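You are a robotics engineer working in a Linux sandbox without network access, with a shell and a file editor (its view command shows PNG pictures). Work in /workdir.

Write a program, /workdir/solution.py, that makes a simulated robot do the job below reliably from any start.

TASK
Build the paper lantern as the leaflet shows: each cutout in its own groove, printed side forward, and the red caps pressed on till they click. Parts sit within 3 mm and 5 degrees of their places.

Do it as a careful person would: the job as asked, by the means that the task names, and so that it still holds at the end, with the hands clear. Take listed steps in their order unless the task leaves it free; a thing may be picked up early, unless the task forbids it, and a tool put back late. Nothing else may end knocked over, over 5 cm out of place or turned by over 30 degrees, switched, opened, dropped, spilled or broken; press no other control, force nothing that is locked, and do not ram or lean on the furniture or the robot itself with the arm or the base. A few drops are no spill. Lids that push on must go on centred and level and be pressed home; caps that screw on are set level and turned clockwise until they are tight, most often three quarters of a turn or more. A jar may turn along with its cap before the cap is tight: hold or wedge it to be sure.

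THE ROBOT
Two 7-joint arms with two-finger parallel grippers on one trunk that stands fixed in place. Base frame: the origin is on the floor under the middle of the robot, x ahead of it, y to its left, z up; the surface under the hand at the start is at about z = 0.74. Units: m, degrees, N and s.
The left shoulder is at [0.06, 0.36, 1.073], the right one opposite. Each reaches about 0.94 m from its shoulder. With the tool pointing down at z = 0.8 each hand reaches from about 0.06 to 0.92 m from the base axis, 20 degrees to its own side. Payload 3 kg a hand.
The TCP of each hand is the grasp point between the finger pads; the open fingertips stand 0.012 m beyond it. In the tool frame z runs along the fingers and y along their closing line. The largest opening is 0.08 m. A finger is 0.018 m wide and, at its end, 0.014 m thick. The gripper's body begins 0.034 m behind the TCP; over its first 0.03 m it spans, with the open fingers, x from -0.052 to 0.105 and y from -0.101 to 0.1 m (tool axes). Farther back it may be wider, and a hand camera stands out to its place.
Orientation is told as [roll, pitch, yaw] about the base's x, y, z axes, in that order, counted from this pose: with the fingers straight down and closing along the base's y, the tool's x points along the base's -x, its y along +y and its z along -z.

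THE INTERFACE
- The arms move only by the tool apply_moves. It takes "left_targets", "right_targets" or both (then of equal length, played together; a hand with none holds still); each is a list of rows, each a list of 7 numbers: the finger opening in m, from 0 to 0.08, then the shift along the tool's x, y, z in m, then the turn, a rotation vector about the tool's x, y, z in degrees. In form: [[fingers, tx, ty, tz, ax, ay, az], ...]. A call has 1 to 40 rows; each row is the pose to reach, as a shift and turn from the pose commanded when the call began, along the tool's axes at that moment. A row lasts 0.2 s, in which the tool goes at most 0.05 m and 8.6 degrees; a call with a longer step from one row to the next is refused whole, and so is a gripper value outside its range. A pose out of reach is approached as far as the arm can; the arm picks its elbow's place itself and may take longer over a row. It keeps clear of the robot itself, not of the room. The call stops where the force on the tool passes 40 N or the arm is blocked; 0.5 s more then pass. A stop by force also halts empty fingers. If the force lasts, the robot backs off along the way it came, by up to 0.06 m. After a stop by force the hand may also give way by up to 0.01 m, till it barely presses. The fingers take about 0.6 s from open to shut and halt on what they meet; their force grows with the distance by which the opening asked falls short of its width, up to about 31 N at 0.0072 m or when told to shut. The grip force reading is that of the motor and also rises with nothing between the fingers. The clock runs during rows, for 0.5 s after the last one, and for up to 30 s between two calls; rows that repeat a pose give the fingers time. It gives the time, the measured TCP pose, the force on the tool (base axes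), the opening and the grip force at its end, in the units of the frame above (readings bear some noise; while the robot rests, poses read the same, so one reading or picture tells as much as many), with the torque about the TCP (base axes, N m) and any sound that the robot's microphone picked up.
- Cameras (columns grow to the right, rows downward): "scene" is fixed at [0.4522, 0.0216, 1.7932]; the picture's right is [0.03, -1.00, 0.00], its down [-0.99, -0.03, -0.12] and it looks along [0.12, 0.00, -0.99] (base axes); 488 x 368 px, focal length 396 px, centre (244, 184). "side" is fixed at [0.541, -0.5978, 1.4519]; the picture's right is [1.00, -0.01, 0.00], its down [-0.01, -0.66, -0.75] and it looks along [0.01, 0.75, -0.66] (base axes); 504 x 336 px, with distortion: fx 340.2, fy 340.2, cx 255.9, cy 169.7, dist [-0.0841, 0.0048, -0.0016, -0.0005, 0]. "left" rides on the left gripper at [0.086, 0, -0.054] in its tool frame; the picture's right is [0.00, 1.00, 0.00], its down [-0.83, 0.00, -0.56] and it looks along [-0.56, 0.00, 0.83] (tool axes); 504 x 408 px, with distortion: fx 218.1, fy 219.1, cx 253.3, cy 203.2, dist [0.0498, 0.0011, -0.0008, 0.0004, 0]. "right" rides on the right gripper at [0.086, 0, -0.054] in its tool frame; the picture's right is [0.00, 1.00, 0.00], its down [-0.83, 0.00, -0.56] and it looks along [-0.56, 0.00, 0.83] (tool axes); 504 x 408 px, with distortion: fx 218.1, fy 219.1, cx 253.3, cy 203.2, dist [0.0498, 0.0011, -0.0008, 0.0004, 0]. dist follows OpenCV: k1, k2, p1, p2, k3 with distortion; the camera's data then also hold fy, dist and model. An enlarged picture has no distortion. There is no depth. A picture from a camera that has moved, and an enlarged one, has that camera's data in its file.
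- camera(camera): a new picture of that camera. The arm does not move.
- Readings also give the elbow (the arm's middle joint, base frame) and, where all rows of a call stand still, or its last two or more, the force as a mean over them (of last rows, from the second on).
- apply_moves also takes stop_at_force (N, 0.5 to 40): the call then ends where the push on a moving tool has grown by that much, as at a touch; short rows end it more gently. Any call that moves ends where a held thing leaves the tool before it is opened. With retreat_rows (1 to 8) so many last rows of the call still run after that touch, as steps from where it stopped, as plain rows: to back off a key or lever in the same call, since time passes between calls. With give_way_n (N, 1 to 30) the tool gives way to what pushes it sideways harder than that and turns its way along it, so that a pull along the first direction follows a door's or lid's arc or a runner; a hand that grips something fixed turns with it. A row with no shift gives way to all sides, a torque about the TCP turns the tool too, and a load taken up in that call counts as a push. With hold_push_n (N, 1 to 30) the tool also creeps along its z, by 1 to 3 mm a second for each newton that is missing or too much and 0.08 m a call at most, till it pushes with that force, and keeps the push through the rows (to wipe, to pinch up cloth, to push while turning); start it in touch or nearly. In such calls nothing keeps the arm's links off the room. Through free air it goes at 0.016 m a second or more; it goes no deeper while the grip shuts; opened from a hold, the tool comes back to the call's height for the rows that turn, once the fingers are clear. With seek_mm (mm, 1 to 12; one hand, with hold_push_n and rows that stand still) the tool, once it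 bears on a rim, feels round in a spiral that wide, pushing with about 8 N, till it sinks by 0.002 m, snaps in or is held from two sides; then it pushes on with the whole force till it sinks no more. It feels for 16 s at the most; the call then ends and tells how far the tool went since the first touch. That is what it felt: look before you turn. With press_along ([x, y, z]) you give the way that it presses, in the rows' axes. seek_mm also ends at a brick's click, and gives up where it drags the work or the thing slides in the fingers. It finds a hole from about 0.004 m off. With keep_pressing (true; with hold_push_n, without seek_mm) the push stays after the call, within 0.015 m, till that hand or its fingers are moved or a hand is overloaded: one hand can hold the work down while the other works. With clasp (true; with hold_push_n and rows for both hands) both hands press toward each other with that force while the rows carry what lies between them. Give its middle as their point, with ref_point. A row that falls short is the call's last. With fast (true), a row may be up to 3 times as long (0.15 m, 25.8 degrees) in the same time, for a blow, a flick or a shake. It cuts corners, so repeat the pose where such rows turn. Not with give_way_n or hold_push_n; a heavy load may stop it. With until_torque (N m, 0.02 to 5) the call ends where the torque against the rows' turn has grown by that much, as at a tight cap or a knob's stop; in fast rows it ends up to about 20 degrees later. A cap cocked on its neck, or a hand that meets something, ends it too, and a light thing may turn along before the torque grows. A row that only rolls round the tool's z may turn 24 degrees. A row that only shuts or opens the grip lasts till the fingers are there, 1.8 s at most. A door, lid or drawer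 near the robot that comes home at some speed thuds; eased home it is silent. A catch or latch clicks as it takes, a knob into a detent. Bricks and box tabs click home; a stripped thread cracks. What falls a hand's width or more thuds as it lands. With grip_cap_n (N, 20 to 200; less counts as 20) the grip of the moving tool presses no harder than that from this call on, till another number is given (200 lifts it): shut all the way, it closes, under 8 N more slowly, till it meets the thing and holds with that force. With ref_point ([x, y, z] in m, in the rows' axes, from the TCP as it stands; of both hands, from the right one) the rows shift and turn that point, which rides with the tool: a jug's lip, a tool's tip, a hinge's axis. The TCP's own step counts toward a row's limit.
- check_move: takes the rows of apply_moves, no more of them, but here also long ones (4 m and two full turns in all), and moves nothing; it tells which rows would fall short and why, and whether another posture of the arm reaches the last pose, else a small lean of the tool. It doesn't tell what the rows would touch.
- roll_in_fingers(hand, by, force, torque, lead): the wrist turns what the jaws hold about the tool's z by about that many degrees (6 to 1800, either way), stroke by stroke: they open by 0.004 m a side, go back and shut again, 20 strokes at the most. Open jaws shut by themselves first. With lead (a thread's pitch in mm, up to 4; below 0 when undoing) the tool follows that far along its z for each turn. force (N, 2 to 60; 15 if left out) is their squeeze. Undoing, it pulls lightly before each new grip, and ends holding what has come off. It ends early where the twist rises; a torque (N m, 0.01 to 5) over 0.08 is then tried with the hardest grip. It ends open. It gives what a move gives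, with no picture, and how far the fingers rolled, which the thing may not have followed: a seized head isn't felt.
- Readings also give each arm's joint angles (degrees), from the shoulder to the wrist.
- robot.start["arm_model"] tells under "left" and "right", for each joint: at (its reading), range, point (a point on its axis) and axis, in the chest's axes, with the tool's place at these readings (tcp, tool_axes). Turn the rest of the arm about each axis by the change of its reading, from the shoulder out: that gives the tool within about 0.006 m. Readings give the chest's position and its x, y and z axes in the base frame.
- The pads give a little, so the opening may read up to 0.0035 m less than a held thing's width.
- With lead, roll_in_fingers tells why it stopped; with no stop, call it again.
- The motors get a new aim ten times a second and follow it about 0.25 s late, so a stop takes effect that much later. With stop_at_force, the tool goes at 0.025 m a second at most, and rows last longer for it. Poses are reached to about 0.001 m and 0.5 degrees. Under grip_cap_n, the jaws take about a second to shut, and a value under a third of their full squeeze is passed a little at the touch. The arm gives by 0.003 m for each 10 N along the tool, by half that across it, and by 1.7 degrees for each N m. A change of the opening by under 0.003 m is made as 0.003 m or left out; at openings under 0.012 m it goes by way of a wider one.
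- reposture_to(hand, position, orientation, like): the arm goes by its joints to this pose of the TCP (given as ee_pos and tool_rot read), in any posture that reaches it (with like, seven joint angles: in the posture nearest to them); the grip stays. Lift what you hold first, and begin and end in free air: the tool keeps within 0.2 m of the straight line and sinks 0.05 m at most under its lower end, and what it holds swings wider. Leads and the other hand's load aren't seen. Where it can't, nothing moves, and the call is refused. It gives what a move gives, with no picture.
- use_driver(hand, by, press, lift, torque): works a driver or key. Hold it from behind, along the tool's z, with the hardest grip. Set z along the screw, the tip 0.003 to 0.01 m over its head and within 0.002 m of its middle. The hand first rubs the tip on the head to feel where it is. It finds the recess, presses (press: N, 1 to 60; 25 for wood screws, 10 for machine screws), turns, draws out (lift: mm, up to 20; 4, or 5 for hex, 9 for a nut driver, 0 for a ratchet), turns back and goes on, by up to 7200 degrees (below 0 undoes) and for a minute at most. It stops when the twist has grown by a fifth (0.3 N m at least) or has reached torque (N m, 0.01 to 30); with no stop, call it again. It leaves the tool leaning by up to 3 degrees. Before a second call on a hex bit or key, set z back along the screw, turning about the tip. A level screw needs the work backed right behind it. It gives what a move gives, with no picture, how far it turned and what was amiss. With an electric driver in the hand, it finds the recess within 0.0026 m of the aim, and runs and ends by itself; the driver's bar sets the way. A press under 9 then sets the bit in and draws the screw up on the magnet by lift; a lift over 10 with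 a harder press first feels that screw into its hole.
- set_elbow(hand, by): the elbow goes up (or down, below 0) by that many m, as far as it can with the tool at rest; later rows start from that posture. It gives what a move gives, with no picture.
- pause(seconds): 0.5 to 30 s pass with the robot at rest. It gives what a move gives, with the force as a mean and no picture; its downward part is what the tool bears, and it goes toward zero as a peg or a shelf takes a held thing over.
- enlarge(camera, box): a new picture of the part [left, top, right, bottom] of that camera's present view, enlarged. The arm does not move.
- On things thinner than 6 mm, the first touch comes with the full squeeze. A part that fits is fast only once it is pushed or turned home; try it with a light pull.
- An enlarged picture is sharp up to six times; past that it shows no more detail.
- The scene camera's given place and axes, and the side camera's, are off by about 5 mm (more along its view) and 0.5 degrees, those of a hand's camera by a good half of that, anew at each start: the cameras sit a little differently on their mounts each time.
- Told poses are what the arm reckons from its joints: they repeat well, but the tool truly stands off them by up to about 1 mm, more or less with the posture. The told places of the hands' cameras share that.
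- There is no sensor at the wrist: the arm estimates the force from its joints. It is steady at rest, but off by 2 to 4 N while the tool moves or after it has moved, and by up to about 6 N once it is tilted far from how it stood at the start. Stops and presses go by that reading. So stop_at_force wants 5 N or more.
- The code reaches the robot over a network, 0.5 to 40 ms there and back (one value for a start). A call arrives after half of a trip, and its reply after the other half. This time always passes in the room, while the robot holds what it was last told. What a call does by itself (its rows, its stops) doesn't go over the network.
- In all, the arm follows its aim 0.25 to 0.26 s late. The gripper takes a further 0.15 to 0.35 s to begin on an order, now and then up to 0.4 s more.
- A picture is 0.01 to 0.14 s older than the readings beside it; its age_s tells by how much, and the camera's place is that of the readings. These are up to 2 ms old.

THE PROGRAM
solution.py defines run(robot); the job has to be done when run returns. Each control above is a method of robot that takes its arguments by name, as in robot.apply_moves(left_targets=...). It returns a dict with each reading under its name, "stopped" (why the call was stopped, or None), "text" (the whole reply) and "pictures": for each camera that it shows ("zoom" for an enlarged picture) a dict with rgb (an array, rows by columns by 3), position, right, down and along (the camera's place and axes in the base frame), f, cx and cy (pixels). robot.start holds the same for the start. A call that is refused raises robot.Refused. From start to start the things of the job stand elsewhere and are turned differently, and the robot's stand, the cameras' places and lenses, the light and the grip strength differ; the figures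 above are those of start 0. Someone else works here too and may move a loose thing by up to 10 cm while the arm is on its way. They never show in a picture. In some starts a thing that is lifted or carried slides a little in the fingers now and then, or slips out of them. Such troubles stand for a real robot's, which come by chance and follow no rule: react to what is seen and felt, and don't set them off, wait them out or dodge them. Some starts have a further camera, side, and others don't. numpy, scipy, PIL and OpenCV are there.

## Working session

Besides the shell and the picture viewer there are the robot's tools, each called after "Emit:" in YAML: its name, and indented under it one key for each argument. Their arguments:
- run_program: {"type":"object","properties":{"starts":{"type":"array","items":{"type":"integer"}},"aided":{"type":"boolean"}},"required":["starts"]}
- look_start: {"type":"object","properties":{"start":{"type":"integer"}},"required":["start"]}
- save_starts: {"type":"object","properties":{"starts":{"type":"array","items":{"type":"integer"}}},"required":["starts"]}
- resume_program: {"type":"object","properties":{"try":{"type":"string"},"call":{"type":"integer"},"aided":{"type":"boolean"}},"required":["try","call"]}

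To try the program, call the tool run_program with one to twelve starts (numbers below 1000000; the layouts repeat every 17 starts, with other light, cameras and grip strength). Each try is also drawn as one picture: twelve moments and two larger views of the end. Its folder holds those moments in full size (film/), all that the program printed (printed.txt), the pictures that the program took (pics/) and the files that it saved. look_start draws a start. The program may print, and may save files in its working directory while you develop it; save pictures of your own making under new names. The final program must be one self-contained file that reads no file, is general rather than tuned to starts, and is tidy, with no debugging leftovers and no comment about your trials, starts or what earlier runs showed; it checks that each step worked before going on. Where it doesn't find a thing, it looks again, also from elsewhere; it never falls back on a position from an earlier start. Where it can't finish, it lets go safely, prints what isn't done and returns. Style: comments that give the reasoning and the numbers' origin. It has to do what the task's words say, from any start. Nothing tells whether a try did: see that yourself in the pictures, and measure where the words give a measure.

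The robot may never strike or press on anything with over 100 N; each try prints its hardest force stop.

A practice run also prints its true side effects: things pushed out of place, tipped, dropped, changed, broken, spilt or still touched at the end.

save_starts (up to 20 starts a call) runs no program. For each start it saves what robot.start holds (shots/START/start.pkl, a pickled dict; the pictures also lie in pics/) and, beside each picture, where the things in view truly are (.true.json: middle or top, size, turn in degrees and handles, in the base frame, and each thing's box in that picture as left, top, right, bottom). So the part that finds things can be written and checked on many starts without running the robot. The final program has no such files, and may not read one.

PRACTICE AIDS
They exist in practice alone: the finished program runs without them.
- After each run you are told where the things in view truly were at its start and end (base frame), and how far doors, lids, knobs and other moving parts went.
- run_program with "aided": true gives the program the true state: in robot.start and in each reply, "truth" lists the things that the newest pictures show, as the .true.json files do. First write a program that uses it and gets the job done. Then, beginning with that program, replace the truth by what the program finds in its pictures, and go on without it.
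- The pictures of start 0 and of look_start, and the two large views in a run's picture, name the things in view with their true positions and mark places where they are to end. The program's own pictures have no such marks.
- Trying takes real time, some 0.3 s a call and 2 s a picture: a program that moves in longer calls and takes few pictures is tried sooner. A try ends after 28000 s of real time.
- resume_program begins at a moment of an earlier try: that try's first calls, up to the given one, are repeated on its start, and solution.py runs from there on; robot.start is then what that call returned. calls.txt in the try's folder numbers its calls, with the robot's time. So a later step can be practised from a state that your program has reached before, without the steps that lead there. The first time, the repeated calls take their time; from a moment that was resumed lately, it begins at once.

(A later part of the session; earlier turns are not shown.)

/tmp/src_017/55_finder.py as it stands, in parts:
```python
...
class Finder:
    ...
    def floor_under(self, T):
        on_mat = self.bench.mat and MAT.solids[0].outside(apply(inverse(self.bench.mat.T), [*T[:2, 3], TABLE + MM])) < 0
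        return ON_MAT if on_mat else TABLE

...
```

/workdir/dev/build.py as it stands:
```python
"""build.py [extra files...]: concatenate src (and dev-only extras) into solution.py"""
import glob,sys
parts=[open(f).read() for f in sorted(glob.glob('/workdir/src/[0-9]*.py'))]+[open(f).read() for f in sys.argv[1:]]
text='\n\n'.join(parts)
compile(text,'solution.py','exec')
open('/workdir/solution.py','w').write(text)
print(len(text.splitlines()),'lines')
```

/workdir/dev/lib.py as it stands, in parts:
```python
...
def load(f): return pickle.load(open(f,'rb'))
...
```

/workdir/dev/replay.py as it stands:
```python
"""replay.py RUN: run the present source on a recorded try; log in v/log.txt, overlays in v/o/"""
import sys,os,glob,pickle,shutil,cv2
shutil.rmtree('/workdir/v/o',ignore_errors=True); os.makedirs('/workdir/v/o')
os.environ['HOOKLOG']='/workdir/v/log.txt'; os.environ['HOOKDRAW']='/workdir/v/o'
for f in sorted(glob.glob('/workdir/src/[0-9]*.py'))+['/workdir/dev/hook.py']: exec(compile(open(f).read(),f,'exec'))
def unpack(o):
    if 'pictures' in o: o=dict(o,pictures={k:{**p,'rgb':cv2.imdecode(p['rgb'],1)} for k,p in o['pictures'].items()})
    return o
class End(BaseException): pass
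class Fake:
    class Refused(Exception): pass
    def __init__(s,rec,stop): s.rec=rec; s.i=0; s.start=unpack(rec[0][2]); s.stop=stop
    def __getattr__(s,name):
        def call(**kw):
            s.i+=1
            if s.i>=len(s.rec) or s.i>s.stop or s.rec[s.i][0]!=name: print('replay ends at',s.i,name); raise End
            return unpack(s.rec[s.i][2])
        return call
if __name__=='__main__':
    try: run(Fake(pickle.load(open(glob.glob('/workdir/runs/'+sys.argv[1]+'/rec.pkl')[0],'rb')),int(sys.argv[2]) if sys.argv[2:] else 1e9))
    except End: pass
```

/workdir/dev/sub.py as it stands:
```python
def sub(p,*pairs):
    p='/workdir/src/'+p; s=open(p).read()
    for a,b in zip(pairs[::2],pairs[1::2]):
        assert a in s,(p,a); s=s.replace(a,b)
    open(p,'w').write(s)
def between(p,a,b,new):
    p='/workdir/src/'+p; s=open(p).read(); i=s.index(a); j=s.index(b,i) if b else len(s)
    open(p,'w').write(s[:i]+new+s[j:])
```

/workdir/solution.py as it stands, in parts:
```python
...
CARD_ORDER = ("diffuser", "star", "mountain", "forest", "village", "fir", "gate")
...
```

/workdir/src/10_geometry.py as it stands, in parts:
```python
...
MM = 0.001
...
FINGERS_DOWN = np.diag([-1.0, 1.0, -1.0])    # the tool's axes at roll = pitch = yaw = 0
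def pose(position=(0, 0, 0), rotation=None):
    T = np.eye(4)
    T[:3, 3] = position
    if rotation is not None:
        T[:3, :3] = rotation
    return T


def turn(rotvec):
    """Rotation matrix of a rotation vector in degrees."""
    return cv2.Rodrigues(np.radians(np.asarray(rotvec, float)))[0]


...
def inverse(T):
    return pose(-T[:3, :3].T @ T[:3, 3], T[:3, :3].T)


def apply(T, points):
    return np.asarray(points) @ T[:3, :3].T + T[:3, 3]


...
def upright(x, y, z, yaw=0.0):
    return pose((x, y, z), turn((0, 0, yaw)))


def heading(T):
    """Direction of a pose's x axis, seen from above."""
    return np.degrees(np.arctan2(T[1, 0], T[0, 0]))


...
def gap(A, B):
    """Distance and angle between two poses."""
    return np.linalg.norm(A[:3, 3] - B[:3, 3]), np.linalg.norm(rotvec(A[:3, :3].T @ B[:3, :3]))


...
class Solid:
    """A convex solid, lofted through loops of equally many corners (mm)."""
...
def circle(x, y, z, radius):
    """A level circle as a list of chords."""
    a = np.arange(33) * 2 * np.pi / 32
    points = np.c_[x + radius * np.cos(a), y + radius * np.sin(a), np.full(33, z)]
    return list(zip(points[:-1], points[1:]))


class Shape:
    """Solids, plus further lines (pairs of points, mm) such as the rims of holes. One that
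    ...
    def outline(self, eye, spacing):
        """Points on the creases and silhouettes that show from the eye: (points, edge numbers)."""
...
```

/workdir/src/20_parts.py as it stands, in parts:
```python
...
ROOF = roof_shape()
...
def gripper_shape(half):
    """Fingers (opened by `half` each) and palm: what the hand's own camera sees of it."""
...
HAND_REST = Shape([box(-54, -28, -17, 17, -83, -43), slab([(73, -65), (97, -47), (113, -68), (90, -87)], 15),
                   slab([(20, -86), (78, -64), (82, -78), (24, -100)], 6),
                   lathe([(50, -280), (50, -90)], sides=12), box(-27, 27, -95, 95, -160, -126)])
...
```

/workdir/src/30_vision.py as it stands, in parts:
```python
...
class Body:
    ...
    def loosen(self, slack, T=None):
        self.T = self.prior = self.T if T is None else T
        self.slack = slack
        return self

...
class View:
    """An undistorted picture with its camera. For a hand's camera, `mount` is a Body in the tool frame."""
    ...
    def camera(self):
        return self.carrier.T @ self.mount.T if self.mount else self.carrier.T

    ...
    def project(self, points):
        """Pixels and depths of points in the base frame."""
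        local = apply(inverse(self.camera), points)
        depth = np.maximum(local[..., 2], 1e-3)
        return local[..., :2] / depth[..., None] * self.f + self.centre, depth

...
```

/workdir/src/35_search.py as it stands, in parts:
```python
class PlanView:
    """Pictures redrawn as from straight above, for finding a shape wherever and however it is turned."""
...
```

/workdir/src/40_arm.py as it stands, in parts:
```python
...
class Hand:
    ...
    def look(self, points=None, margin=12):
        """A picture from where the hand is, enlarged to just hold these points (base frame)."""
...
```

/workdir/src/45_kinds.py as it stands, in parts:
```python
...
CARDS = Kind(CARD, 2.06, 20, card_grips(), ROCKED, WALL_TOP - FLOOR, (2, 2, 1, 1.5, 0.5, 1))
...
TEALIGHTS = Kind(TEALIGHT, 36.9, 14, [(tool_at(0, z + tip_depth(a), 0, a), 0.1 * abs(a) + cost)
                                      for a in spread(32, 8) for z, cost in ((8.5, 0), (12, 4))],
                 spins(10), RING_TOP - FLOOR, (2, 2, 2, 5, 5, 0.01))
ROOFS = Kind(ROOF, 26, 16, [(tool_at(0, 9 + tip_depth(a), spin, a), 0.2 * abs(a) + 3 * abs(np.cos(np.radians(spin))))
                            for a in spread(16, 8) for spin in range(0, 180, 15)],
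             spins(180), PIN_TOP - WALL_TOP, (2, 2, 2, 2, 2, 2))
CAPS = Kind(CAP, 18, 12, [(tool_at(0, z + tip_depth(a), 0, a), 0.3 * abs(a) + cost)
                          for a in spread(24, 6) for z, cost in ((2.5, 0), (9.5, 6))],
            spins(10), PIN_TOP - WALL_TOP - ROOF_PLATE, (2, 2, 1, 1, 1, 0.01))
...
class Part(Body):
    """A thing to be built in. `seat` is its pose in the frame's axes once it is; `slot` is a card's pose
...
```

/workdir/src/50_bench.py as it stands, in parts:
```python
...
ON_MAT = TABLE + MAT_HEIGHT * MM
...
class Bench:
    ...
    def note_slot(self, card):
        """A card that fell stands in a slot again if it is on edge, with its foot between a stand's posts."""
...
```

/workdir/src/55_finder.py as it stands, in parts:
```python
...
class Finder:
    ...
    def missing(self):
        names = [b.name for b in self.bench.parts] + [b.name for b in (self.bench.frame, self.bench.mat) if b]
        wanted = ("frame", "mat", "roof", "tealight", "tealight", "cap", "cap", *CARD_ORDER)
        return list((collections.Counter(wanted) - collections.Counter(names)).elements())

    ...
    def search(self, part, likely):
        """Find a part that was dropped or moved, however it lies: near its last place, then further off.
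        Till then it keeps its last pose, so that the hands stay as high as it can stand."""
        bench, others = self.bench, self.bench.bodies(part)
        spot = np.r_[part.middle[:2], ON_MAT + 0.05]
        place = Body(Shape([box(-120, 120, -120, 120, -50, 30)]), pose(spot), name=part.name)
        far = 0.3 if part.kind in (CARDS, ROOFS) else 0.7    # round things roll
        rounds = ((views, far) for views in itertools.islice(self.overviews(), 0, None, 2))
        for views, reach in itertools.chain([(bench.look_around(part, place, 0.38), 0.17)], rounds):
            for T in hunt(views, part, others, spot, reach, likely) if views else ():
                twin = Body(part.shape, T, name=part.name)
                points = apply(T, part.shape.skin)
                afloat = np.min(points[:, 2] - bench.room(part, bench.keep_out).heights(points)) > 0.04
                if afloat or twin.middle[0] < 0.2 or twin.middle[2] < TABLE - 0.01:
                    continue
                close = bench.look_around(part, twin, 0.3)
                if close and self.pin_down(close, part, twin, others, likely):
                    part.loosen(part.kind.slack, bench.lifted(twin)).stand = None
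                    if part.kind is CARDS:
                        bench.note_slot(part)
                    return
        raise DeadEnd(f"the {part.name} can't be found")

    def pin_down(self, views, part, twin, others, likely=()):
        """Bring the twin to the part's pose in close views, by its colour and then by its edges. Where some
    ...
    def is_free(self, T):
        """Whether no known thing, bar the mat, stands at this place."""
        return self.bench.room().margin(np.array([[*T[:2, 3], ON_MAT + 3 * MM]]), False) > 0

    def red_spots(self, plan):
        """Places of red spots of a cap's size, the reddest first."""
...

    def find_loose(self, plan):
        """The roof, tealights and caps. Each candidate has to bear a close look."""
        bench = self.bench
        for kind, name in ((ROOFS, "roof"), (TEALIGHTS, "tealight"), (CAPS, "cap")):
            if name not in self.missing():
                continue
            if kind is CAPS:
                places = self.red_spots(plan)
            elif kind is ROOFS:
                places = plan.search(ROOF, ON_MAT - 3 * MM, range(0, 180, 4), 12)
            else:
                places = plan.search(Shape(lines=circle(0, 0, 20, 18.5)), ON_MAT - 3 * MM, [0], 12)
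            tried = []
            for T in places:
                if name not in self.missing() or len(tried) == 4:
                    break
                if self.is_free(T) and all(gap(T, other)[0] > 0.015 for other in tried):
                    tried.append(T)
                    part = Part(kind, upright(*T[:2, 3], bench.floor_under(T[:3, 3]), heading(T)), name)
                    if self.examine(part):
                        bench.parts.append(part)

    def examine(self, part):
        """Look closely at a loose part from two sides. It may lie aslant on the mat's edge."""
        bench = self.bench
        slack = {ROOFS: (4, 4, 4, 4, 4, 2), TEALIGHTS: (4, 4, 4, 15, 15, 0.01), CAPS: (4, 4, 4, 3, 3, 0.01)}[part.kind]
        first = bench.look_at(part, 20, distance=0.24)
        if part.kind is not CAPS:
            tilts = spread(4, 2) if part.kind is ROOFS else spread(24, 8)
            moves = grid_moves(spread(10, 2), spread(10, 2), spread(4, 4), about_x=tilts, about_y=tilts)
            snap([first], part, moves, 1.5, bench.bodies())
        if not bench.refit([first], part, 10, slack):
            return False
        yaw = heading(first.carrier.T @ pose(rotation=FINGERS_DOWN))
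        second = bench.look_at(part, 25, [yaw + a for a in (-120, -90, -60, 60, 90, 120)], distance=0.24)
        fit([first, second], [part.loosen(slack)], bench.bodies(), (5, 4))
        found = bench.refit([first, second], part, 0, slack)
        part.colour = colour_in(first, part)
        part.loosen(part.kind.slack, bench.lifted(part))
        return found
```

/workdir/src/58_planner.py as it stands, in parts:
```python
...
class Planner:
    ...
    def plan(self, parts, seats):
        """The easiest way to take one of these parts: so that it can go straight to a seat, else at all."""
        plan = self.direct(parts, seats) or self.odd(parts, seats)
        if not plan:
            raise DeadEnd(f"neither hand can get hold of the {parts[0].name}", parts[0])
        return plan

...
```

```bash
cd /workdir && cat dev/t_handpic.py; ls runs/035_start0 runs/035_start0/pics | head -40; cat dev/lib.py; cat dev/cfg.py dev/slip.py; cat dev/t_mc.py
```

```text
import sys
__name__='x'
exec(open('/workdir/dev/replay.py').read())
rec=pickle.load(open('/workdir/runs/035_start0/rec.pkl','rb')); B=Builder(Fake(rec,1e9)); L,R=B.bench.hands; ims=[]
for name,kw,o in rec[1:25]:
    if name=='enlarge' and len(ims)<2:
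        v=View(unpack(o)['pictures']['zoom'],R.mount); L.reply=last
        # line the model up with the fingers
        im=cv2.resize(np.ascontiguousarray(v.rgb),None,fx=2,fy=2,interpolation=cv2.INTER_CUBIC)
        for b in L.bodies():
            sh=Shape([Solid(s.loops/MM) for s in b.shape.solids])
            for p in v.project(apply(b.T,sh.outline(apply(inverse(b.T),v.camera[:3,3]),3/v.f)[0]))[0]: cv2.circle(im,tuple(int(c) for c in p*2),1,(255,0,255),-1)
        ims.append(im[100:,150:900])
    elif name!='enlarge': last=o
cv2.imwrite('v/a.png',np.hstack(ims)[...,::-1])
runs/035_start0:
calls.txt
film
film.png
hand.png
log.txt
pics
printed.txt
solution.py

runs/035_start0/pics:
000_left.json
000_left.png
000_right.json
000_right.png
000_scene.json
000_scene.png
000_side.json
000_side.png
013_zoom.json
013_zoom.png
027_zoom.json
027_zoom.png
042_zoom.json
042_zoom.png
048_zoom.json
048_zoom.png
052_zoom.json
052_zoom.png
056_zoom.json
056_zoom.png
059_zoom.json
059_zoom.png
061_zoom.json
061_zoom.png
064_zoom.json
064_zoom.png
066_zoom.json
066_zoom.png
067_zoom.json
import glob,pickle,sys,os
for f in sorted(glob.glob('/workdir/src/[0-9]*.py')): exec(compile(open(f).read(),f,'exec'))
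from PIL import Image
np.set_printoptions(precision=2,suppress=True,linewidth=160)
def load(f): return pickle.load(open(f,'rb'))
def overlay(view,outlines,scale=2,label=''):
    im=cv2.resize(np.ascontiguousarray(view.rgb),None,fx=scale,fy=scale,interpolation=cv2.INTER_CUBIC)
    for o in outlines:
        if o.view is not view: continue
        px=o.in_picture()[0]
        if hasattr(o,'found'): r,n=o.residuals()[:2]; ok=(np.abs(r)<2.5*n)&(o.quality>.15)
        else: ok=np.ones(len(px),bool)
        for p,k in zip(px,ok): cv2.circle(im,tuple(int(v) for v in ((p+.5)*scale-.5)*16),16,(0,255,0) if k else (255,0,255),-1,cv2.LINE_AA,4)
    cv2.putText(im,label,(4,14),0,.5,(255,255,0),1)
    return im
def sheet(ims,cols,out):
    h=max(i.shape[0] for i in ims);w=max(i.shape[1] for i in ims)
    W=np.zeros((h*((len(ims)+cols-1)//cols),w*cols,3),np.uint8)
    for k,i in enumerate(ims): W[k//cols*h:k//cols*h+i.shape[0],k%cols*w:k%cols*w+i.shape[1]]=i
    Image.fromarray(W).save(out)
def p6(T): return np.r_[T[:3,3]*1000,rotvec(T)]
def fit_dims(make,d,keys,outlines,bodies,sig=0.5):
    """one GN step on dims, given measured outlines"""
    from scipy.optimize import least_squares
    os_=[o for o in outlines if o.body in bodies]
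    sh=os_[0].body.shape
    ts=[np.sum((o.points-o.body.shape.a[o.edge])*o.tangents,1)/np.linalg.norm(o.body.shape.b[o.edge]-o.body.shape.a[o.edge],axis=1) for o in os_]
    def res(x):
        dd=dict(d); dd.update(zip(keys,x)); s=make(dd); R=[]
        for o,t in zip(os_,ts):
            keep=o.points; o.points=s.a[o.edge]+t[:,None]*(s.b[o.edge]-s.a[o.edge])
            r,n=o.residuals()[:2]; o.points=keep
            R.append(r/n*np.sqrt(o.quality*o.share))
        return np.r_[np.concatenate(R),(x-x0)/sig]
    x0=np.array([d[k] for k in keys],float)
    r=least_squares(res,x0,loss='cauchy',f_scale=1.5,max_nfev=4,diff_step=None)
    d.update(zip(keys,r.x))
    for b in bodies: b.shape=make(d)
def joint(make,d,keys,O,bodies,free,reach,sig=2.,iters=3):
    """joint GN on dims and poses; bodies: list using make(d) (or dict body->make)"""
    mk=(lambda b:make) if callable(make) else (lambda b:make[id(b)])
    ts={id(o):np.sum((o.points-o.body.shape.a[o.edge])*o.tangents,1)/np.linalg.norm(o.body.shape.b[o.edge]-o.body.shape.a[o.edge],axis=1) for o in O if o.body in bodies}
    def pts(o,s): return s.a[o.edge]+ts[id(o)][:,None]*(s.b[o.edge]-s.a[o.edge])
    for it in range(iters):
        n=6*len(free); N=n+len(keys); col={id(b):slice(6*i,6*i+6) for i,b in enumerate(free)}
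        H=np.zeros((N,N)); g=np.zeros(N)
        for b in free:
            sl=np.r_[np.array(b.slack[:3])*MM,np.radians(b.slack[3:])]; off=inverse(b.prior)@b.T
            H[col[id(b)],col[id(b)]]+=np.diag(sl**-2); g[col[id(b)]]+=np.r_[off[:3,3],np.radians(rotvec(off))]/sl**2
        H[n:,n:]+=np.eye(len(keys))/sig**2
        cache={}
        def sh(b,k):
            key=(id(mk(b)),k)
            if key not in cache: cache[key]=mk(b)(d if k is None else {**d,k:d[k]+.01})
            return cache[key]
        for o in O:
            if o.body in bodies: o.points=pts(o,sh(o.body,None))
            r,noise,P,G=o.residuals(); J=np.zeros((len(r),N))
            mv=[(o.body,o.view.place(o.body),1),(o.view.mount,o.view.camera,-1)]+([] if o.body.hand else [(o.view.carrier,o.view.carrier.T,-1)])
            for b,T,s in mv:
                if id(b) in col: J[:,col[id(b)]]=s*np.c_[G@T[:3,:3],np.cross(P-T[:3,3],G)@T[:3,:3]]
            if o.body in bodies:
                GL=G@o.view.place(o.body)[:3,:3]
                for i,k in enumerate(keys): J[:,n+i]=np.sum(GL*(pts(o,sh(o.body,k))-o.points),1)/.01
            w=o.quality*o.share/noise**2/(1+(r/np.maximum(2*noise,reach*MM/2))**2)**2
            H+=J.T@(J*w[:,None]); g+=J.T@(w*r)
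        C=np.linalg.inv(H); st=-C@g
        for b in free: b.nudge(st[col[id(b)]])
        for i,k in enumerate(keys): d[k]+=st[n+i]
        for b in bodies: b.shape=mk(b)(d)
    return dict(zip(keys,np.sqrt(np.diag(C))[n:]))
def measure_all(V,B,reach,others=()):
    O=[Outline(v,b,[*B,*others]) for v in V for b in B]; O=[o for o in O if len(o.points)]
    for o in O: o.measure(reach*MM)
    return O
def showd(d,s): print(', '.join(f"{k}={d[k]:.2f}"+(f"({s[k]:.2f})" if k in s else '') for k in d))
SEED = 0
STEPS = ('roof',)
DROPS = ()
# ---- development only: let parts fall on their way, and see whether the program recovers ----
_SL = dict(due=None, rng=None)
_play3 = Hand.play
def _slip(self, poses, **o):
    if self.held and _SL['due'] is not None and not o and gap(self.T, poses[-1])[0] > 0.05:
        if _SL['due'] == 0:
            _SL['due'] = None
            i = int(_SL['rng'].integers(max(1, len(poses) // 4), len(poses) + 1) if _SL['first'] else _SL['rng'].integers(2, max(3, len(poses) * 0.8)))
            poses = (poses + poses[-1:] * 3)[:i + 3]; back = inverse(self.T)
            rows = [[0.0 if j < len(poses) - 3 else self.held_width + 0.012, *map(float, (back @ T)[:3, 3]), *map(float, rotvec(back @ T))] for j, T in enumerate(poses)]
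            self.robot.apply_moves(**{self.side + '_targets': rows})
            self.reply = self.robot.apply_moves(**{self.side + '_targets': [[0.0] * 7]})
            self.T = self.reading(); self.reply['text'] += ' left the tool'
            _log('DROPPED', self.held.name, 'row', i)
            _ST['alltruth'] = self.robot.camera(camera='scene').get('truth', []); t = [t for t in _ST['alltruth'] if self.held.name in t['name']]
            _log('   truth', [(t['name'], t['centre'], t['yaw'], t['tilt']) for t in t])
            self.check_load()
        _SL['due'] -= 1
    return _play3(self, poses, **o)
Hand.play = _slip
_install = Builder.install
def _inst(self, name, seats):
    if _SL['rng'] is None:
        s = self.bench.left.robot.start
        _SL['rng'] = np.random.default_rng(int(s['pictures']['left']['rgb'].sum()) + SEED)
    if name not in STEPS: return
    _SL['due'] = int(_SL['rng'].random() < 0.8) if name in DROPS else None; _SL['first'] = _SL['due'] == 0
    try:
        _install(self, name, seats); _log('INSTALLED', name)
    except Trouble as t:
        _log('GAVE UP', name)
        for h in self.bench.hands:
            if h.held: self.withdraw(h)
Builder.install = _inst
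"""where round the frame can a fallen cap or tealight be taken?"""
exec(open('/workdir/dev/t_kept.py').read())
class R: pass
def bench_of(run):
    D=load(f'/workdir/dev/data/tl_{run}.pkl'); r=R(); r.start=dict(D['start']); r.start['pictures']={k:{**p,'rgb':cv2.imdecode(p['rgb'],1)} for k,p in r.start['pictures'].items()}
    B=Builder(r); b=B.bench
    for d in D['bodies']:
        x=body(d,d['shape'] in ('CARD','TEALIGHT','CAP','ROOF'))
        if isinstance(x,Part): b.parts.append(x)
        elif x.name=='stand': b.stands.append(x)
        else: setattr(b,x.name or 'keep_out',x)
    return B
around=range(0,360,10)
rings=[T for s in (-1,1) for T in in_frame(s*RING_X,RING_Y,FLOOR,around)]
pins=[T for s in (-1,1) for T in in_frame(s*PIN_X,0,WALL_TOP+ROOF_PLATE,around)]
if __name__=='__main__':
  name,lying,N=sys.argv[1],int(sys.argv[2]),int(sys.argv[3]); rng=np.random.default_rng(1); C=collections.Counter()
  for run in ('034_start117','034_start112','034_start121','033_start108'):
    B=bench_of(run); b=B.bench; part=next(p for p in b.parts if p.name==name)
    if name=='cap':
        for p in b.parts:
            if p.kind is CARDS: p.T=b.frame.T@in_frame(0,(3-CARD_ORDER.index(p.name))*GROOVE_PITCH,FLOOR,[0])[0]
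            if p.kind is ROOFS: p.T=b.frame.T@in_frame(0,0,WALL_TOP,[0])[0]
        for p,s in zip([p for p in b.parts if p.kind is TEALIGHTS],rings[::36]): p.T=b.frame.T@s
    room=b.room(part); n=0
    while n<N:
        xy=rng.uniform((-190,-150),(190,200)); c=apply(b.frame.T,np.r_[xy,0]*MM)
        T=upright(*c[:2],0,rng.uniform(0,360))@pose(rotation=turn((90*lying,0,0)))@pose((0,0,-.01)); pts=apply(T,part.shape.skin); h=room.heights(pts)
        if np.ptp(h)>0.009 or h.max()>ON_MAT+.02: continue
        n+=1; part.T=shifted(T,UP*np.max(h-pts[:,2])); t=time.time(); seats=pins if name=='cap' else rings
        p=(not lying and B.planner.direct([part],seats)) or B.planner.odd([part],seats)
        k='none' if not p else 'direct' if not p.odd else 'odd' if p.width==part.kind.width else 'fetch'; C[k]+=1
        if k in ('none','fetch'): print(run[-3:],k,xy.round(),'world',c[:2].round(2),'%.0fs'%(time.time()-t),flush=True)
  print(name,lying,dict(C))
```

```bash
cd /workdir && cat dev/x_flame.py | head -60; head -20 runs/035_start0/calls.txt; cat runs/035_start0/pics/013_zoom.json | head -c 900; ls runs/035_start0/pics | wc -l; ls runs/036_start0
```

```text
def run(robot):
    b = Builder(_Spy(robot)); bench = b.bench; L, R = bench.hands
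    b.finder.survey()
    part = min((p for p in bench.parts if p.kind is TEALIGHTS), key=lambda p: p.T[1, 3])
    def truth():
        t = min((t for t in robot.camera(camera='scene')['truth'] if 'tealight' in t['name']), key=lambda t: np.linalg.norm(t['centre'][:2] - part.T[:2, 3]))
        print(t['centre'], t['tilt']); return t
    for lean, z in ((20, 23), (0, 23), (30, 23), (20, 22), (20, 25), (0, 26)):
        G = tool_at(0, z + tip_depth(lean), 0, lean)
        part.T = pose((*truth()['centre'][:2], ON_MAT))
        try:
            b.take(Plan(part, R, G, 8.8, True))
            print(lean, z, 'width', R.width)
            R.move(shifted(R.T, (0.0, -0.1, 0.0)), shifted(R.T, (-0.1, -0.1, 0)) @ pose(rotation=turn((0, -lean, 0))))
            print('  after carry', R.width)
            b.set_down(R)
        except Trouble as t:
            print(lean, z, t)
        bench.park(R)
    truth()
1 1.8 s reposture_to
2 3.7 s apply_moves
3 5.0 s apply_moves
4 6.4 s apply_moves
5 7.7 s apply_moves
6 8.7 s set_elbow
7 10.0 s apply_moves
8 11.0 s set_elbow
9 12.3 s apply_moves
10 13.3 s apply_moves
11 13.3 s enlarge
12 16.2 s reposture_to
13 19.5 s apply_moves
14 20.9 s apply_moves
15 22.2 s apply_moves
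16 23.5 s apply_moves
17 24.5 s set_elbow
18 26.6 s apply_moves
19 27.6 s set_elbow
20 29.7 s apply_moves
{"position": [0.4502, -0.3302, 1.1497], "right": [-1.0, 0.0025, -0.0015], "down": [-0.0009, 0.1892, 0.982], "along": [0.0027, 0.982, -0.1892], "f": 429.2, "cx": 294.6, "cy": 156.0, "age_s": 0.103}68
calls.txt
film
film.png
log.txt
pics
printed.txt
solution.py
```

```bash
cd /workdir && sed -n '/^def run(robot)/,$p' runs/035_start0/solution.py | tail -50 | head -60; cat runs/035_start0/printed.txt | head -20
```

```text
        A = inverse(b.frame.T @ _ST['seat']) @ self.reading() @ self.held.T; A = pose(rotation=_ST['seat'][:3, :3]) @ A @ pose(rotation=_ST['seat'][:3, :3].T)
        if np.linalg.norm(A[:2, 3]) < .01: _log('      off seat', _p6(A))
    return r
Hand.play = _pl
_above = Builder.above
def _ab(self, hand, seat, *a):
    _ST['b'], _ST['seat'] = self.bench, seat; return _above(self, hand, seat, *a)
Builder.above = _ab
_wrap(Builder, 'seated', lambda s, r, p: f"{p.name} {r}")


import inspect as _in, textwrap as _tw
_src = _tw.dedent('''
def close_on(self, plan):
    part, hand, grasp = plan.part, plan.hand, plan.part.T @ plan.grasp
    hand.move(backed(grasp, 0.025)); hand.move(grasp, rest=2, stop_at_force=TOUCH); hand.set_opening(0.0)
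    part.loosen(part.kind.slack, between_pads(part, inverse(hand.reading()) @ part.T))
    part.hand = hand; hand.held, hand.held_width = part, hand.width
''')
exec(_src); Builder.close_on = close_on


def run(robot):
    b = Builder(_Spy(robot)); bench = b.bench; L, R = bench.hands
    ims = []
    for yaw in (0, 90, -90):
        bench.travel(L, pose((0.45, 0.12, 1.0), turn((0, 0, yaw)) @ FINGERS_DOWN))
        bench.travel(R, eye_pose(np.array([0.45, -0.33, 1.15]), 90, -45), alone=False)
        v = R.look(apply(L.T, np.array([[-.13, -.13, .02], [.13, .13, .02], [-.13, -.13, -.25], [.13, .13, -.25]])))
        im = cv2.resize(np.ascontiguousarray(v.rgb), None, fx=1.3, fy=1.3)
        shapes = [(Shape([Solid(s.loops / MM) for s in B.shape.solids]), B.T) for B in L.bodies()]
        shapes.append((Shape([lathe([(25, -68), (55, -45), (72, 0)], sides=16)]), pose(L.posture(L.T)[0])))
        for sh, T in shapes:
            for p in v.project(apply(T, sh.outline(apply(inverse(T), v.camera[:3, 3]), 5 / v.f)[0]))[0]:
                cv2.circle(im, tuple(int(c) for c in p * 1.3), 1, (255, 0, 255), -1)
        ims.append(im)
    cv2.imwrite('hand.png', np.hstack(ims)[..., ::-1])
    bench.park(L); bench.park(R)
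    b.finder.survey()
    part = min((p for p in bench.parts if p.kind is TEALIGHTS), key=lambda p: p.T[1, 3])
    truth = lambda: print([(t['centre'], t['tilt']) for t in robot.camera(camera='scene')['truth'] if 'tealight' in t['name']])
    truth()
    for lean, z in ((20, 23), (30, 23), (0, 26)):
        G = tool_at(0, z + tip_depth(lean), 0, lean)
        part.T = pose(part.T[:3, 3])
        b.take(Plan(part, R, G, 8.8, True))
        print('width', R.width, 'gap', _p6(inverse(G) @ inverse(part.T)))
        R.move(shifted(R.T, (0.0, -0.1, 0.0)), shifted(R.T, (-0.1, -0.1, 0)) @ pose(rotation=turn((0, -lean, 0))))
        v = R.look(apply(R.T @ part.T, part.shape.bounds), 40); cv2.imwrite('flame%d.png' % lean, v.rgb[..., ::-1])
        b.set_down(R); bench.park(R); truth()
[([0.537, -0.193, 0.767], 0), ([0.6, -0.16, 0.767], 0)]
Traceback (most recent call last):
  File "solution.py", line 2355, in run
    b.take(Plan(part, R, G, 8.8, True))
    ~~~~~~^^^^^^^^^^^^^^^^^^^^^^^^^^^^^
  File "solution.py", line 2277, in g
    t = _tm.process_time(); r = f(self, *a, **k)
                                ~^^^^^^^^^^^^^^^
  File "solution.py", line 1879, in take
    bench.rise(hand)
    ~~~~~~~~~~^^^^^^
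  File "solution.py", line 1274, in rise
    if gap(hand.T, top)[0] > 2 * MM and not hand.move(top, step=0.025) and hand.reply["stopped"]:
                                            ~~~~~~~~~^^^^^^^^^^^^^^^^^
  File "solution.py", line 840, in move
    return self.play(poses, **options)
```

```bash
cd /workdir && cat > dev/t_handpic.py <<'E'
import json
exec(open('/workdir/dev/lib.py').read())
ims=[]
for n,yaw in (('013',0),('027',90)):
    p=json.load(open(f'runs/035_start0/pics/{n}_zoom.json')); p['rgb']=np.array(Image.open(f'runs/035_start0/pics/{n}_zoom.png'))
    v=View(p); T=pose((0.45,0.12,1.0),turn((0,0,yaw))@FINGERS_DOWN)
    im=cv2.resize(np.ascontiguousarray(v.rgb),None,fx=2,fy=2,interpolation=cv2.INTER_CUBIC)
    for s in (gripper_shape(40),HAND_REST):
        sh=Shape([Solid(q.loops/MM) for q in s.solids])
        for q in v.project(apply(T,sh.outline(apply(inverse(T),v.camera[:3,3]),3/v.f)[0]))[0]: cv2.circle(im,tuple(int(c) for c in q*2),1,(255,0,255),-1)
    ims.append(im[:,150:900])
cv2.imwrite('v/a.png',np.hstack(ims)[...,::-1])
E
python dev/t_handpic.py
```

```text
(no output)
```

View /workdir/v/a.png

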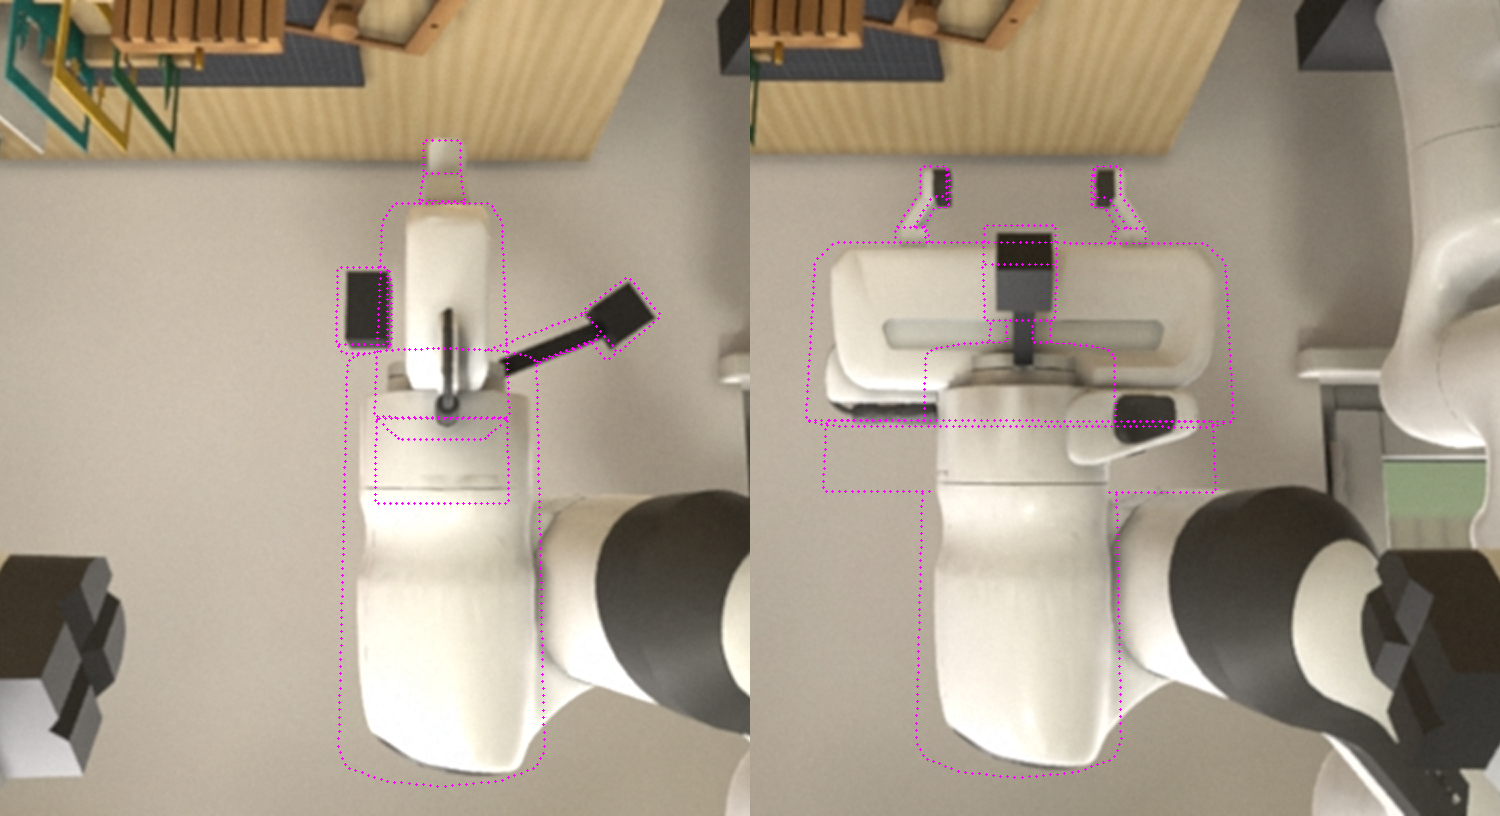

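```bash
cd /workdir && export OMP_NUM_THREADS=1 OPENBLAS_NUM_THREADS=1 && (python dev/t_mc.py cap 1 15 > /tmp/mc_cap.txt 2>&1 &) ; python dev/t_mc.py tealight 0 15 > /tmp/mc_tl.txt 2>&1; sleep 20; cat /tmp/mc_tl.txt /tmp/mc_cap.txt
```

```text
117 fetch [125.  -7.] world [ 0.61 -0.  ] 29s
117 none [-175.   35.] world [0.65 0.3 ] 17s
117 none [ 4. 29.] world [0.64 0.12] 27s
112 fetch [-127.  -19.] world [0.64 0.25] 17s
112 fetch [-119.  -13.] world [0.65 0.24] 20s
112 none [-114.  196.] world [0.86 0.23] 7s
121 fetch [-20. -20.] world [0.59 0.05] 27s
121 fetch [14.  8.] world [0.56 0.08] 31s
108 fetch [162.  68.] world [0.75 0.17] 15s
108 none [-0. -1.] world [0.61 0.07] 32s
108 fetch [170.  77.] world [0.76 0.19] 14s
tealight 0 {'direct': 48, 'fetch': 7, 'none': 4, 'odd': 1}
117 fetch [125.  -7.] world [ 0.61 -0.  ] 12s
117 fetch [ -18. -103.] world [0.51 0.14] 13s
117 none [-113.  -58.] world [0.55 0.23] 13s
117 fetch [-85. -94.] world [0.52 0.21] 15s
117 fetch [   6. -109.] world [0.5  0.11] 14s
117 fetch [-175.   35.] world [0.65 0.3 ] 8s
117 fetch [-134.  137.] world [0.75 0.25] 5s
117 none [-108.   74.] world [0.69 0.23] 9s
112 fetch [176. -97.] world [ 0.57 -0.06] 16s
112 fetch [124. 160.] world [ 0.82 -0.  ] 6s
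112 fetch [-127.  -19.] world [0.64 0.25] 7s
112 none [ 73. -87.] world [0.58 0.05] 13s
112 fetch [140.  71.] world [ 0.73 -0.02] 11s
112 fetch [  75. -105.] world [0.56 0.05] 14s
112 none [ -4. -76.] world [0.59 0.12] 11s
112 fetch [177.  -9.] world [ 0.65 -0.06] 7s
121 none [-119.  -13.] world [ 0.59 -0.05] 10s
121 fetch [130. -13.] world [0.58 0.2 ] 14s
121 fetch [ 154. -144.] world [0.71 0.22] 5s
121 fetch [ 40. 132.] world [0.44 0.1 ] 16s
```

```bash
cd /workdir && sleep 150; tail -n +21 /tmp/mc_cap.txt; cat dev/hook.py | head -150; cat dev/keep.py; cat dev/sumry.py
```

```text
121 fetch [ 27. -95.] world [0.67 0.1 ] 11s
121 fetch [-131.   29.] world [ 0.55 -0.07] 12s
108 fetch [131. 179.] world [0.7  0.28] 7s
108 fetch [-145.  -24.] world [0.47 0.02] 15s
108 fetch [ -80. -116.] world [ 0.55 -0.05] 14s
108 none [-108.   -5.] world [0.5  0.05] 15s
108 fetch [146. -39.] world [0.76 0.07] 7s
108 fetch [142.  -3.] world [0.75 0.1 ] 6s
108 fetch [162.  68.] world [0.75 0.17] 4s
108 fetch [-147.   13.] world [0.46 0.06] 16s

# ---- development only: log, record and draw ----
import pickle as _pk, time as _tm, os as _os, traceback as _tb, sys as _sys
_LOG = open(_os.environ.get('HOOKLOG', 'log.txt'), 'w'); _REC = []; _VIEWS = []; _ST = {'t': 0.0, 'n': 0, 'truth': {}}
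def _log(*a): print(f"{_ST['n']:3d} {_ST['t']:5.1f}", *a, file=_LOG, flush=True)
def _v(x, n=1): return '[' + ' '.join(f'{v:.{n}f}' for v in np.ravel(x)) + ']'
def _p6(T): return _v(T[:3, 3] * 1000) + _v(rotvec(T))
class _Spy:
    def __init__(s, robot): s.r = robot; s.start = robot.start; s.Refused = robot.Refused; _REC.append(('start', None, s.pack(robot.start)))
    def pack(s, o):
        o = dict(o)
        if 'pictures' in o: o['pictures'] = {k: {**p, 'rgb': cv2.imencode('.png', np.ascontiguousarray(p['rgb']))[1]} for k, p in o['pictures'].items()}
        return o
    def __getattr__(s, name):
        def call(**kw):
            o = getattr(s.r, name)(**kw); _ST['n'] += 1; _ST['t'] = o.get('time_s', _ST['t'])
            if not _os.environ.get('HOOKLOG'): _REC.append((name, kw, s.pack(o)))
            if name not in ('enlarge', 'camera'):
                side = 'left' if 'left_targets' in kw or kw.get('hand') == 'left' else 'right'
                extra = {k: v for k, v in kw.items() if 'targets' not in k}
                words = [l for l in o['text'].splitlines() if not l.startswith(('left_', 'right_', 'chest', 'time_s')) and 'joints allow' not in l]
                rows = kw.get(side + '_targets', [[0] * 7])
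                _log('   ', name[:5], side[0], len(rows), _v(np.array(rows[-1][:4]) * 1000), extra or '', '->', _v(np.array(o[side + '_ee_pos']) * 1000), 'F', _v(o[side + '_force']), 'w %.1f g %.0f' % (o[side + '_width'] * 1000, o[side + '_grasp_force']), ' | '.join(words).split(';')[0].replace('the force on the tool changed by as much as was asked', 'touch')[:200])
            return o
        return call
_View_init = View.__init__
def _vi(self, *a, **k):
    _View_init(self, *a, **k); self.number = _ST['n']
View.__init__ = _vi
_fit = fit
def fit(views, bodies, others=(), reaches=(4, 2, 1, 0.5), also_free=()):
    before = [b.T for b in bodies]
    O = _fit(views, bodies, others, reaches, also_free)
    for b, T in zip(bodies, before):
        _log('  fit', [v.number for v in views], b.name, '%.2f/%d' % (b.support, b.seen), 'moved', _p6(inverse(T) @ b.T), 'at', _v(b.T[:3, 3] * 1000), '%.1f tilt %.1f' % (heading(b.T), angle_between(b.T[:3, 2], -UP if b.hand else UP)))
    if _os.environ.get('HOOKDRAW'):
        for v in views:
            im = getattr(v, 'drawn', {}); v.drawn = im
            for b in bodies: im[b.name] = [(o.in_picture()[0], (np.abs(o.residuals()[0]) < 2.5 * o.residuals()[1]) & (o.quality > .15)) for o in O if o.view is v and o.body is b]
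            pic = cv2.resize(np.ascontiguousarray(v.rgb), None, fx=2, fy=2, interpolation=cv2.INTER_CUBIC)
            for lst in im.values():
                for px, ok in lst:
                    for p, k in zip(px, ok): cv2.circle(pic, tuple(int(c) for c in ((p + .5) * 2 - .5) * 16), 20, (0, 255, 0) if k else (255, 0, 255), -1, cv2.LINE_AA, 4)
            cv2.imwrite('%s/%03d.jpg' % (_os.environ['HOOKDRAW'], v.number), pic[..., ::-1])
    return O
def _wrap(cls, name, show=None):
    f = getattr(cls, name)
    def g(self, *a, **k):
        if not show: _log(name, *[getattr(x, 'name', getattr(x, 'side', x if isinstance(x, str) else '')) for x in a])
        t = _tm.process_time(); r = f(self, *a, **k)
        if show: _log(name, show(self, r, *a), 'cpu %.1f' % (_tm.process_time() - t))
        return r
    setattr(cls, name, g)
_wrap(Planner, 'plan', lambda s, p, *a: f"{p.part.name} {p.hand.side} grasp {_v(p.grasp[:3, 3] * 1000)} lean {angle_between(p.grasp[:3, 2], -UP):.0f} width {p.width} odd {p.odd} tool tilt {angle_between((p.part.T @ p.grasp)[:3, 2], -UP):.0f}")
_wrap(Planner, 'way_out', lambda s, r, *a: _v(r, 2))
_wrap(Planner, 'standing_place', lambda s, r, h: r is not None and f"{_p6(r)} tool tilt {angle_between(r[:3, 2], -UP):.0f} part tilt {angle_between((r @ h.held.T)[:3, 2], UP):.0f}")
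_hunt = hunt
def hunt(views, part, *a):
    t = _tm.process_time(); r = _hunt(views, part, *a)
    _log('  hunt', [v.number for v in views], part.name, *[_v(apply(T, part.shape.bounds).mean(0) * 1000, 0) + '%.0f' % angle_between(T[:3, 2], UP) for T in r], 'cpu %.1f' % (_tm.process_time() - t))
    return r
_wrap(Finder, 'calibrate', lambda s, r: ' '.join(_p6(inverse(MOUNT) @ h.mount.T) + _v(h.base[:3, 3] * 1000) for h in s.bench.hands))
for _c, _n in ((Builder, 'take'), (Builder, 'set_in'), (Builder, 'show_card'), (Builder, 'press'), (Finder, 'survey'), (Finder, 'examine'), (Builder, 'find_again'), (Builder, 'hand_over'), (Builder, 'set_down'), (Builder, 'close_on')):
    _wrap(_c, _n)
_Trouble_init = Trouble.__init__
def _ti(self, *a):
    _log('TROUBLE', a[0]); _Trouble_init(self, *a)
Trouble.__init__ = _ti
_run = run
def run(robot):
    try:
        _run(_Spy(robot))
    except BaseException:
        _log(_tb.format_exc()); raise
    finally:
        _log('end cpu %.0f' % _tm.process_time())
        if not _os.environ.get('HOOKLOG'): _pk.dump(_REC, open('rec.pkl', 'wb'))
_play = Hand.play
def _pl(self, poses, **o):
    r = _play(self, poses, **o)
    b = _ST.get('b')
    if self.held and b and _ST.get('seat') is not None:
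        A = inverse(b.frame.T @ _ST['seat']) @ self.reading() @ self.held.T; A = pose(rotation=_ST['seat'][:3, :3]) @ A @ pose(rotation=_ST['seat'][:3, :3].T)
        if np.linalg.norm(A[:2, 3]) < .01: _log('      off seat', _p6(A))
    return r
Hand.play = _pl
_above = Builder.above
def _ab(self, hand, seat, *a):
    _ST['b'], _ST['seat'] = self.bench, seat; return _above(self, hand, seat, *a)
Builder.above = _ab
_wrap(Builder, 'seated', lambda s, r, p: f"{p.name} {r}")
# ---- development only: keep the arguments of every hunt, with the true pose, for offline work ----
def _light(b):
    sh = next((k for k in ('CARD', 'TEALIGHT', 'CAP', 'ROOF', 'FRAME', 'MAT') if globals()[k] is b.shape), None)
    sh = sh or next(('STANDS[%d]' % n for n in STANDS if STANDS[n] is b.shape), None) or [(s.loops / MM, s.drawn) for s in b.shape.solids]
    return dict(shape=sh, T=b.T, name=b.name, colour=b.colour, hand=bool(b.hand))
_KEPT = []
_hunt2 = hunt
def hunt(views, part, bodies, *a):
    truth = [t for t in _ST.get('alltruth', []) if part.name in t['name']]
    _KEPT.append(dict(n=_ST['n'], part=_light(part), bodies=[_light(b) for b in bodies], args=a, truth=truth, views=[
        dict(png=cv2.imencode('.png', np.ascontiguousarray(v.rgb))[1], f=v.f, centre=v.centre, carrier=v.carrier.T, mount=v.mount.T,
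             blockers=[_light(b) for b in v.blockers], number=v.number) for v in views]))
    _pk.dump(_KEPT, open(_os.environ.get('HUNTS', 'hunts.pkl'), 'wb'))
    return _hunt2(views, part, bodies, *a)
"""sumry.py RUNPREFIX [-v]: events of each try"""
import sys,glob,re
for d in sorted(glob.glob('/workdir/runs/'+sys.argv[1]+'*')):
    print('==',d.split('/')[-1]); last=None; fits=[]
    for l in open(d+'/log.txt'):
        l=l.rstrip(); m=re.search(r'fit (\[.*?\]) (\S+) (\d\.\d\d)/(\d+) ',l)
        if m and fits and fits[0][1]==m[1] and m[2]==fits[0][2]: fits.append((int(m[4])*(float(m[3])-.55),m[1],m[2],l)); continue
        if len(fits)>1 and fits[0][1].count(',')>=1 and '-v' in sys.argv and float(l.split()[1])>100:
            b=max(fits)[3]; print(re.sub(r'moved \S.*? at','at',b)[:150])
        fits=[(int(m[4])*(float(m[3])-.55),m[1],m[2],l)] if m else []
        if l[10:]==last or 'slipped' in l and 'TROUBLE' in l and last and 'truth' in last: continue
        if any(k in l for k in ('TROUBLE','DROPPED','INSTALLED','GAVE UP',' truth ','odd True','show_card','end cpu','Error','standing_place','hand_over')) or ' hunt ' in l and '-v' in sys.argv: print(l[:170].replace('battery ','')); last=l[10:]
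        elif 'heard' in l and 'snap' not in l or 'out of reach' in l: print(l[:10],l[l.index('->'):][:150])
        elif m and m[2] in('frame',) and float(m[3])<.65 and float(l.split()[1])>100: print(l[:150])
```

```bash
cd /workdir && tail -2 /tmp/mc_cap.txt; cat dev/sub.py; python - <<'E'
exec(open('dev/sub.py').read())
between('55_finder.py','    def find_loose(self, plan):','    def examine(self, part):','''    def standing(self, plan, kind, name):
        """Roofs, tealights or caps that stand upright where nothing is known. Each has to bear a close look."""
        if kind is CAPS:
            places = self.red_spots(plan)
        elif kind is ROOFS:
            places = plan.search(ROOF, ON_MAT - 3 * MM, range(0, 180, 4), 12)
        else:
            places = plan.search(Shape(lines=circle(0, 0, 20, 18.5)), ON_MAT - 3 * MM, [0], 12)
        tried = []
        for T in places:
            if len(tried) < 4 and self.is_free(T) and all(gap(T, other)[0] > 0.015 for other in tried):
                tried.append(T)
                part = Part(kind, upright(*T[:2, 3], self.bench.floor_under(T[:3, 3]), heading(T)), name)
                if self.examine(part):
                    yield part

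    def find_loose(self, plan):
        for kind, name in ((ROOFS, "roof"), (TEALIGHTS, "tealight"), (CAPS, "cap")):
            for part in itertools.islice(self.standing(plan, kind, name), self.missing().count(name)):
                self.bench.parts.append(part)

    def find_upright(self, views, part):
        """Look for a lost roof, tealight or cap as at the start, in case its colour doesn't set it off."""
        self.bench.parts.remove(part)
        try:
            twin = next(self.standing(PlanView(views), part.kind, part.name), None)
        finally:
            self.bench.parts.append(part)
        if twin:
            part.loosen(part.kind.slack, twin.T)
        return bool(twin)

''')
sub('55_finder.py','''                        bench.note_slot(part)
                    return
''','''                        bench.note_slot(part)
                    return
            if reach == far and part.kind is not CARDS and self.find_upright(views, part):
                return
''')
E
sed -n '/def search(self, part/,/def pin_down/p;/def standing/,/def examine/p' src/55_finder.py | head -70; sed -i 's/self.withdraw(h)/self.set_down(h)/' dev/slip.py
```

```text
108 fetch [-147.   13.] world [0.46 0.06] 16s
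cap 1 {'odd': 30, 'fetch': 24, 'none': 6}
def sub(p,*pairs):
    p='/workdir/src/'+p; s=open(p).read()
    for a,b in zip(pairs[::2],pairs[1::2]):
        assert a in s,(p,a); s=s.replace(a,b)
    open(p,'w').write(s)
def between(p,a,b,new):
    p='/workdir/src/'+p; s=open(p).read(); i=s.index(a); j=s.index(b,i) if b else len(s)
    open(p,'w').write(s[:i]+new+s[j:])
    def search(self, part, likely):
        """Find a part that was dropped or moved, however it lies: near its last place, then further off.
        Till then it keeps its last pose, so that the hands stay as high as it can stand."""
        bench, others = self.bench, self.bench.bodies(part)
        spot = np.r_[part.middle[:2], ON_MAT + 0.05]
        place = Body(Shape([box(-120, 120, -120, 120, -50, 30)]), pose(spot), name=part.name)
        far = 0.3 if part.kind in (CARDS, ROOFS) else 0.7    # round things roll
        rounds = ((views, far) for views in itertools.islice(self.overviews(), 0, None, 2))
        for views, reach in itertools.chain([(bench.look_around(part, place, 0.38), 0.17)], rounds):
            for T in hunt(views, part, others, spot, reach, likely) if views else ():
                twin = Body(part.shape, T, name=part.name)
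                points = apply(T, part.shape.skin)
                afloat = np.min(points[:, 2] - bench.room(part, bench.keep_out).heights(points)) > 0.04
                if afloat or twin.middle[0] < 0.2 or twin.middle[2] < TABLE - 0.01:
                    continue
                close = bench.look_around(part, twin, 0.3)
                if close and self.pin_down(close, part, twin, others, likely):
                    part.loosen(part.kind.slack, bench.lifted(twin)).stand = None
                    if part.kind is CARDS:
                        bench.note_slot(part)
                    return
            if reach == far and part.kind is not CARDS and self.find_upright(views, part):
                return
        raise DeadEnd(f"the {part.name} can't be found")

    def pin_down(self, views, part, twin, others, likely=()):
    def standing(self, plan, kind, name):
        """Roofs, tealights or caps that stand upright where nothing is known. Each has to bear a close look."""
        if kind is CAPS:
            places = self.red_spots(plan)
        elif kind is ROOFS:
            places = plan.search(ROOF, ON_MAT - 3 * MM, range(0, 180, 4), 12)
        else:
            places = plan.search(Shape(lines=circle(0, 0, 20, 18.5)), ON_MAT - 3 * MM, [0], 12)
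        tried = []
        for T in places:
            if len(tried) < 4 and self.is_free(T) and all(gap(T, other)[0] > 0.015 for other in tried):
                tried.append(T)
                part = Part(kind, upright(*T[:2, 3], self.bench.floor_under(T[:3, 3]), heading(T)), name)
                if self.examine(part):
                    yield part

    def find_loose(self, plan):
        for kind, name in ((ROOFS, "roof"), (TEALIGHTS, "tealight"), (CAPS, "cap")):
            for part in itertools.islice(self.standing(plan, kind, name), self.missing().count(name)):
                self.bench.parts.append(part)

    def find_upright(self, views, part):
        """Look for a lost roof, tealight or cap as at the start, in case its colour doesn't set it off."""
        self.bench.parts.remove(part)
        try:
            twin = next(self.standing(PlanView(views), part.kind, part.name), None)
        finally:
            self.bench.parts.append(part)
        if twin:
            part.loosen(part.kind.slack, twin.T)
        return bool(twin)

    def examine(self, part):
```

```bash
cd /workdir && cat > dev/cfg.py <<'E'
SEED = 5
STEPS = ('tealight', 'roof', 'cap') + CARD_ORDER
DROPS = ('tealight', 'cap')
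LATE = (0.5, 1.0)
E
python - <<'E'
p='/workdir/dev/slip.py'; s=open(p).read()
s=s.replace("_SL['rng'].integers(2, max(3, len(poses) * 0.8))","_SL['rng'].integers(max(2, len(poses) * LATE[0]), max(3, len(poses) * LATE[1]))")
open(p,'w').write(s)
E
python dev/build.py dev/hook.py dev/keep.py dev/cfg.py dev/slip.py && python -c "import ast;ast.parse(open('solution.py').read())"
```

```text
2402 lines
```

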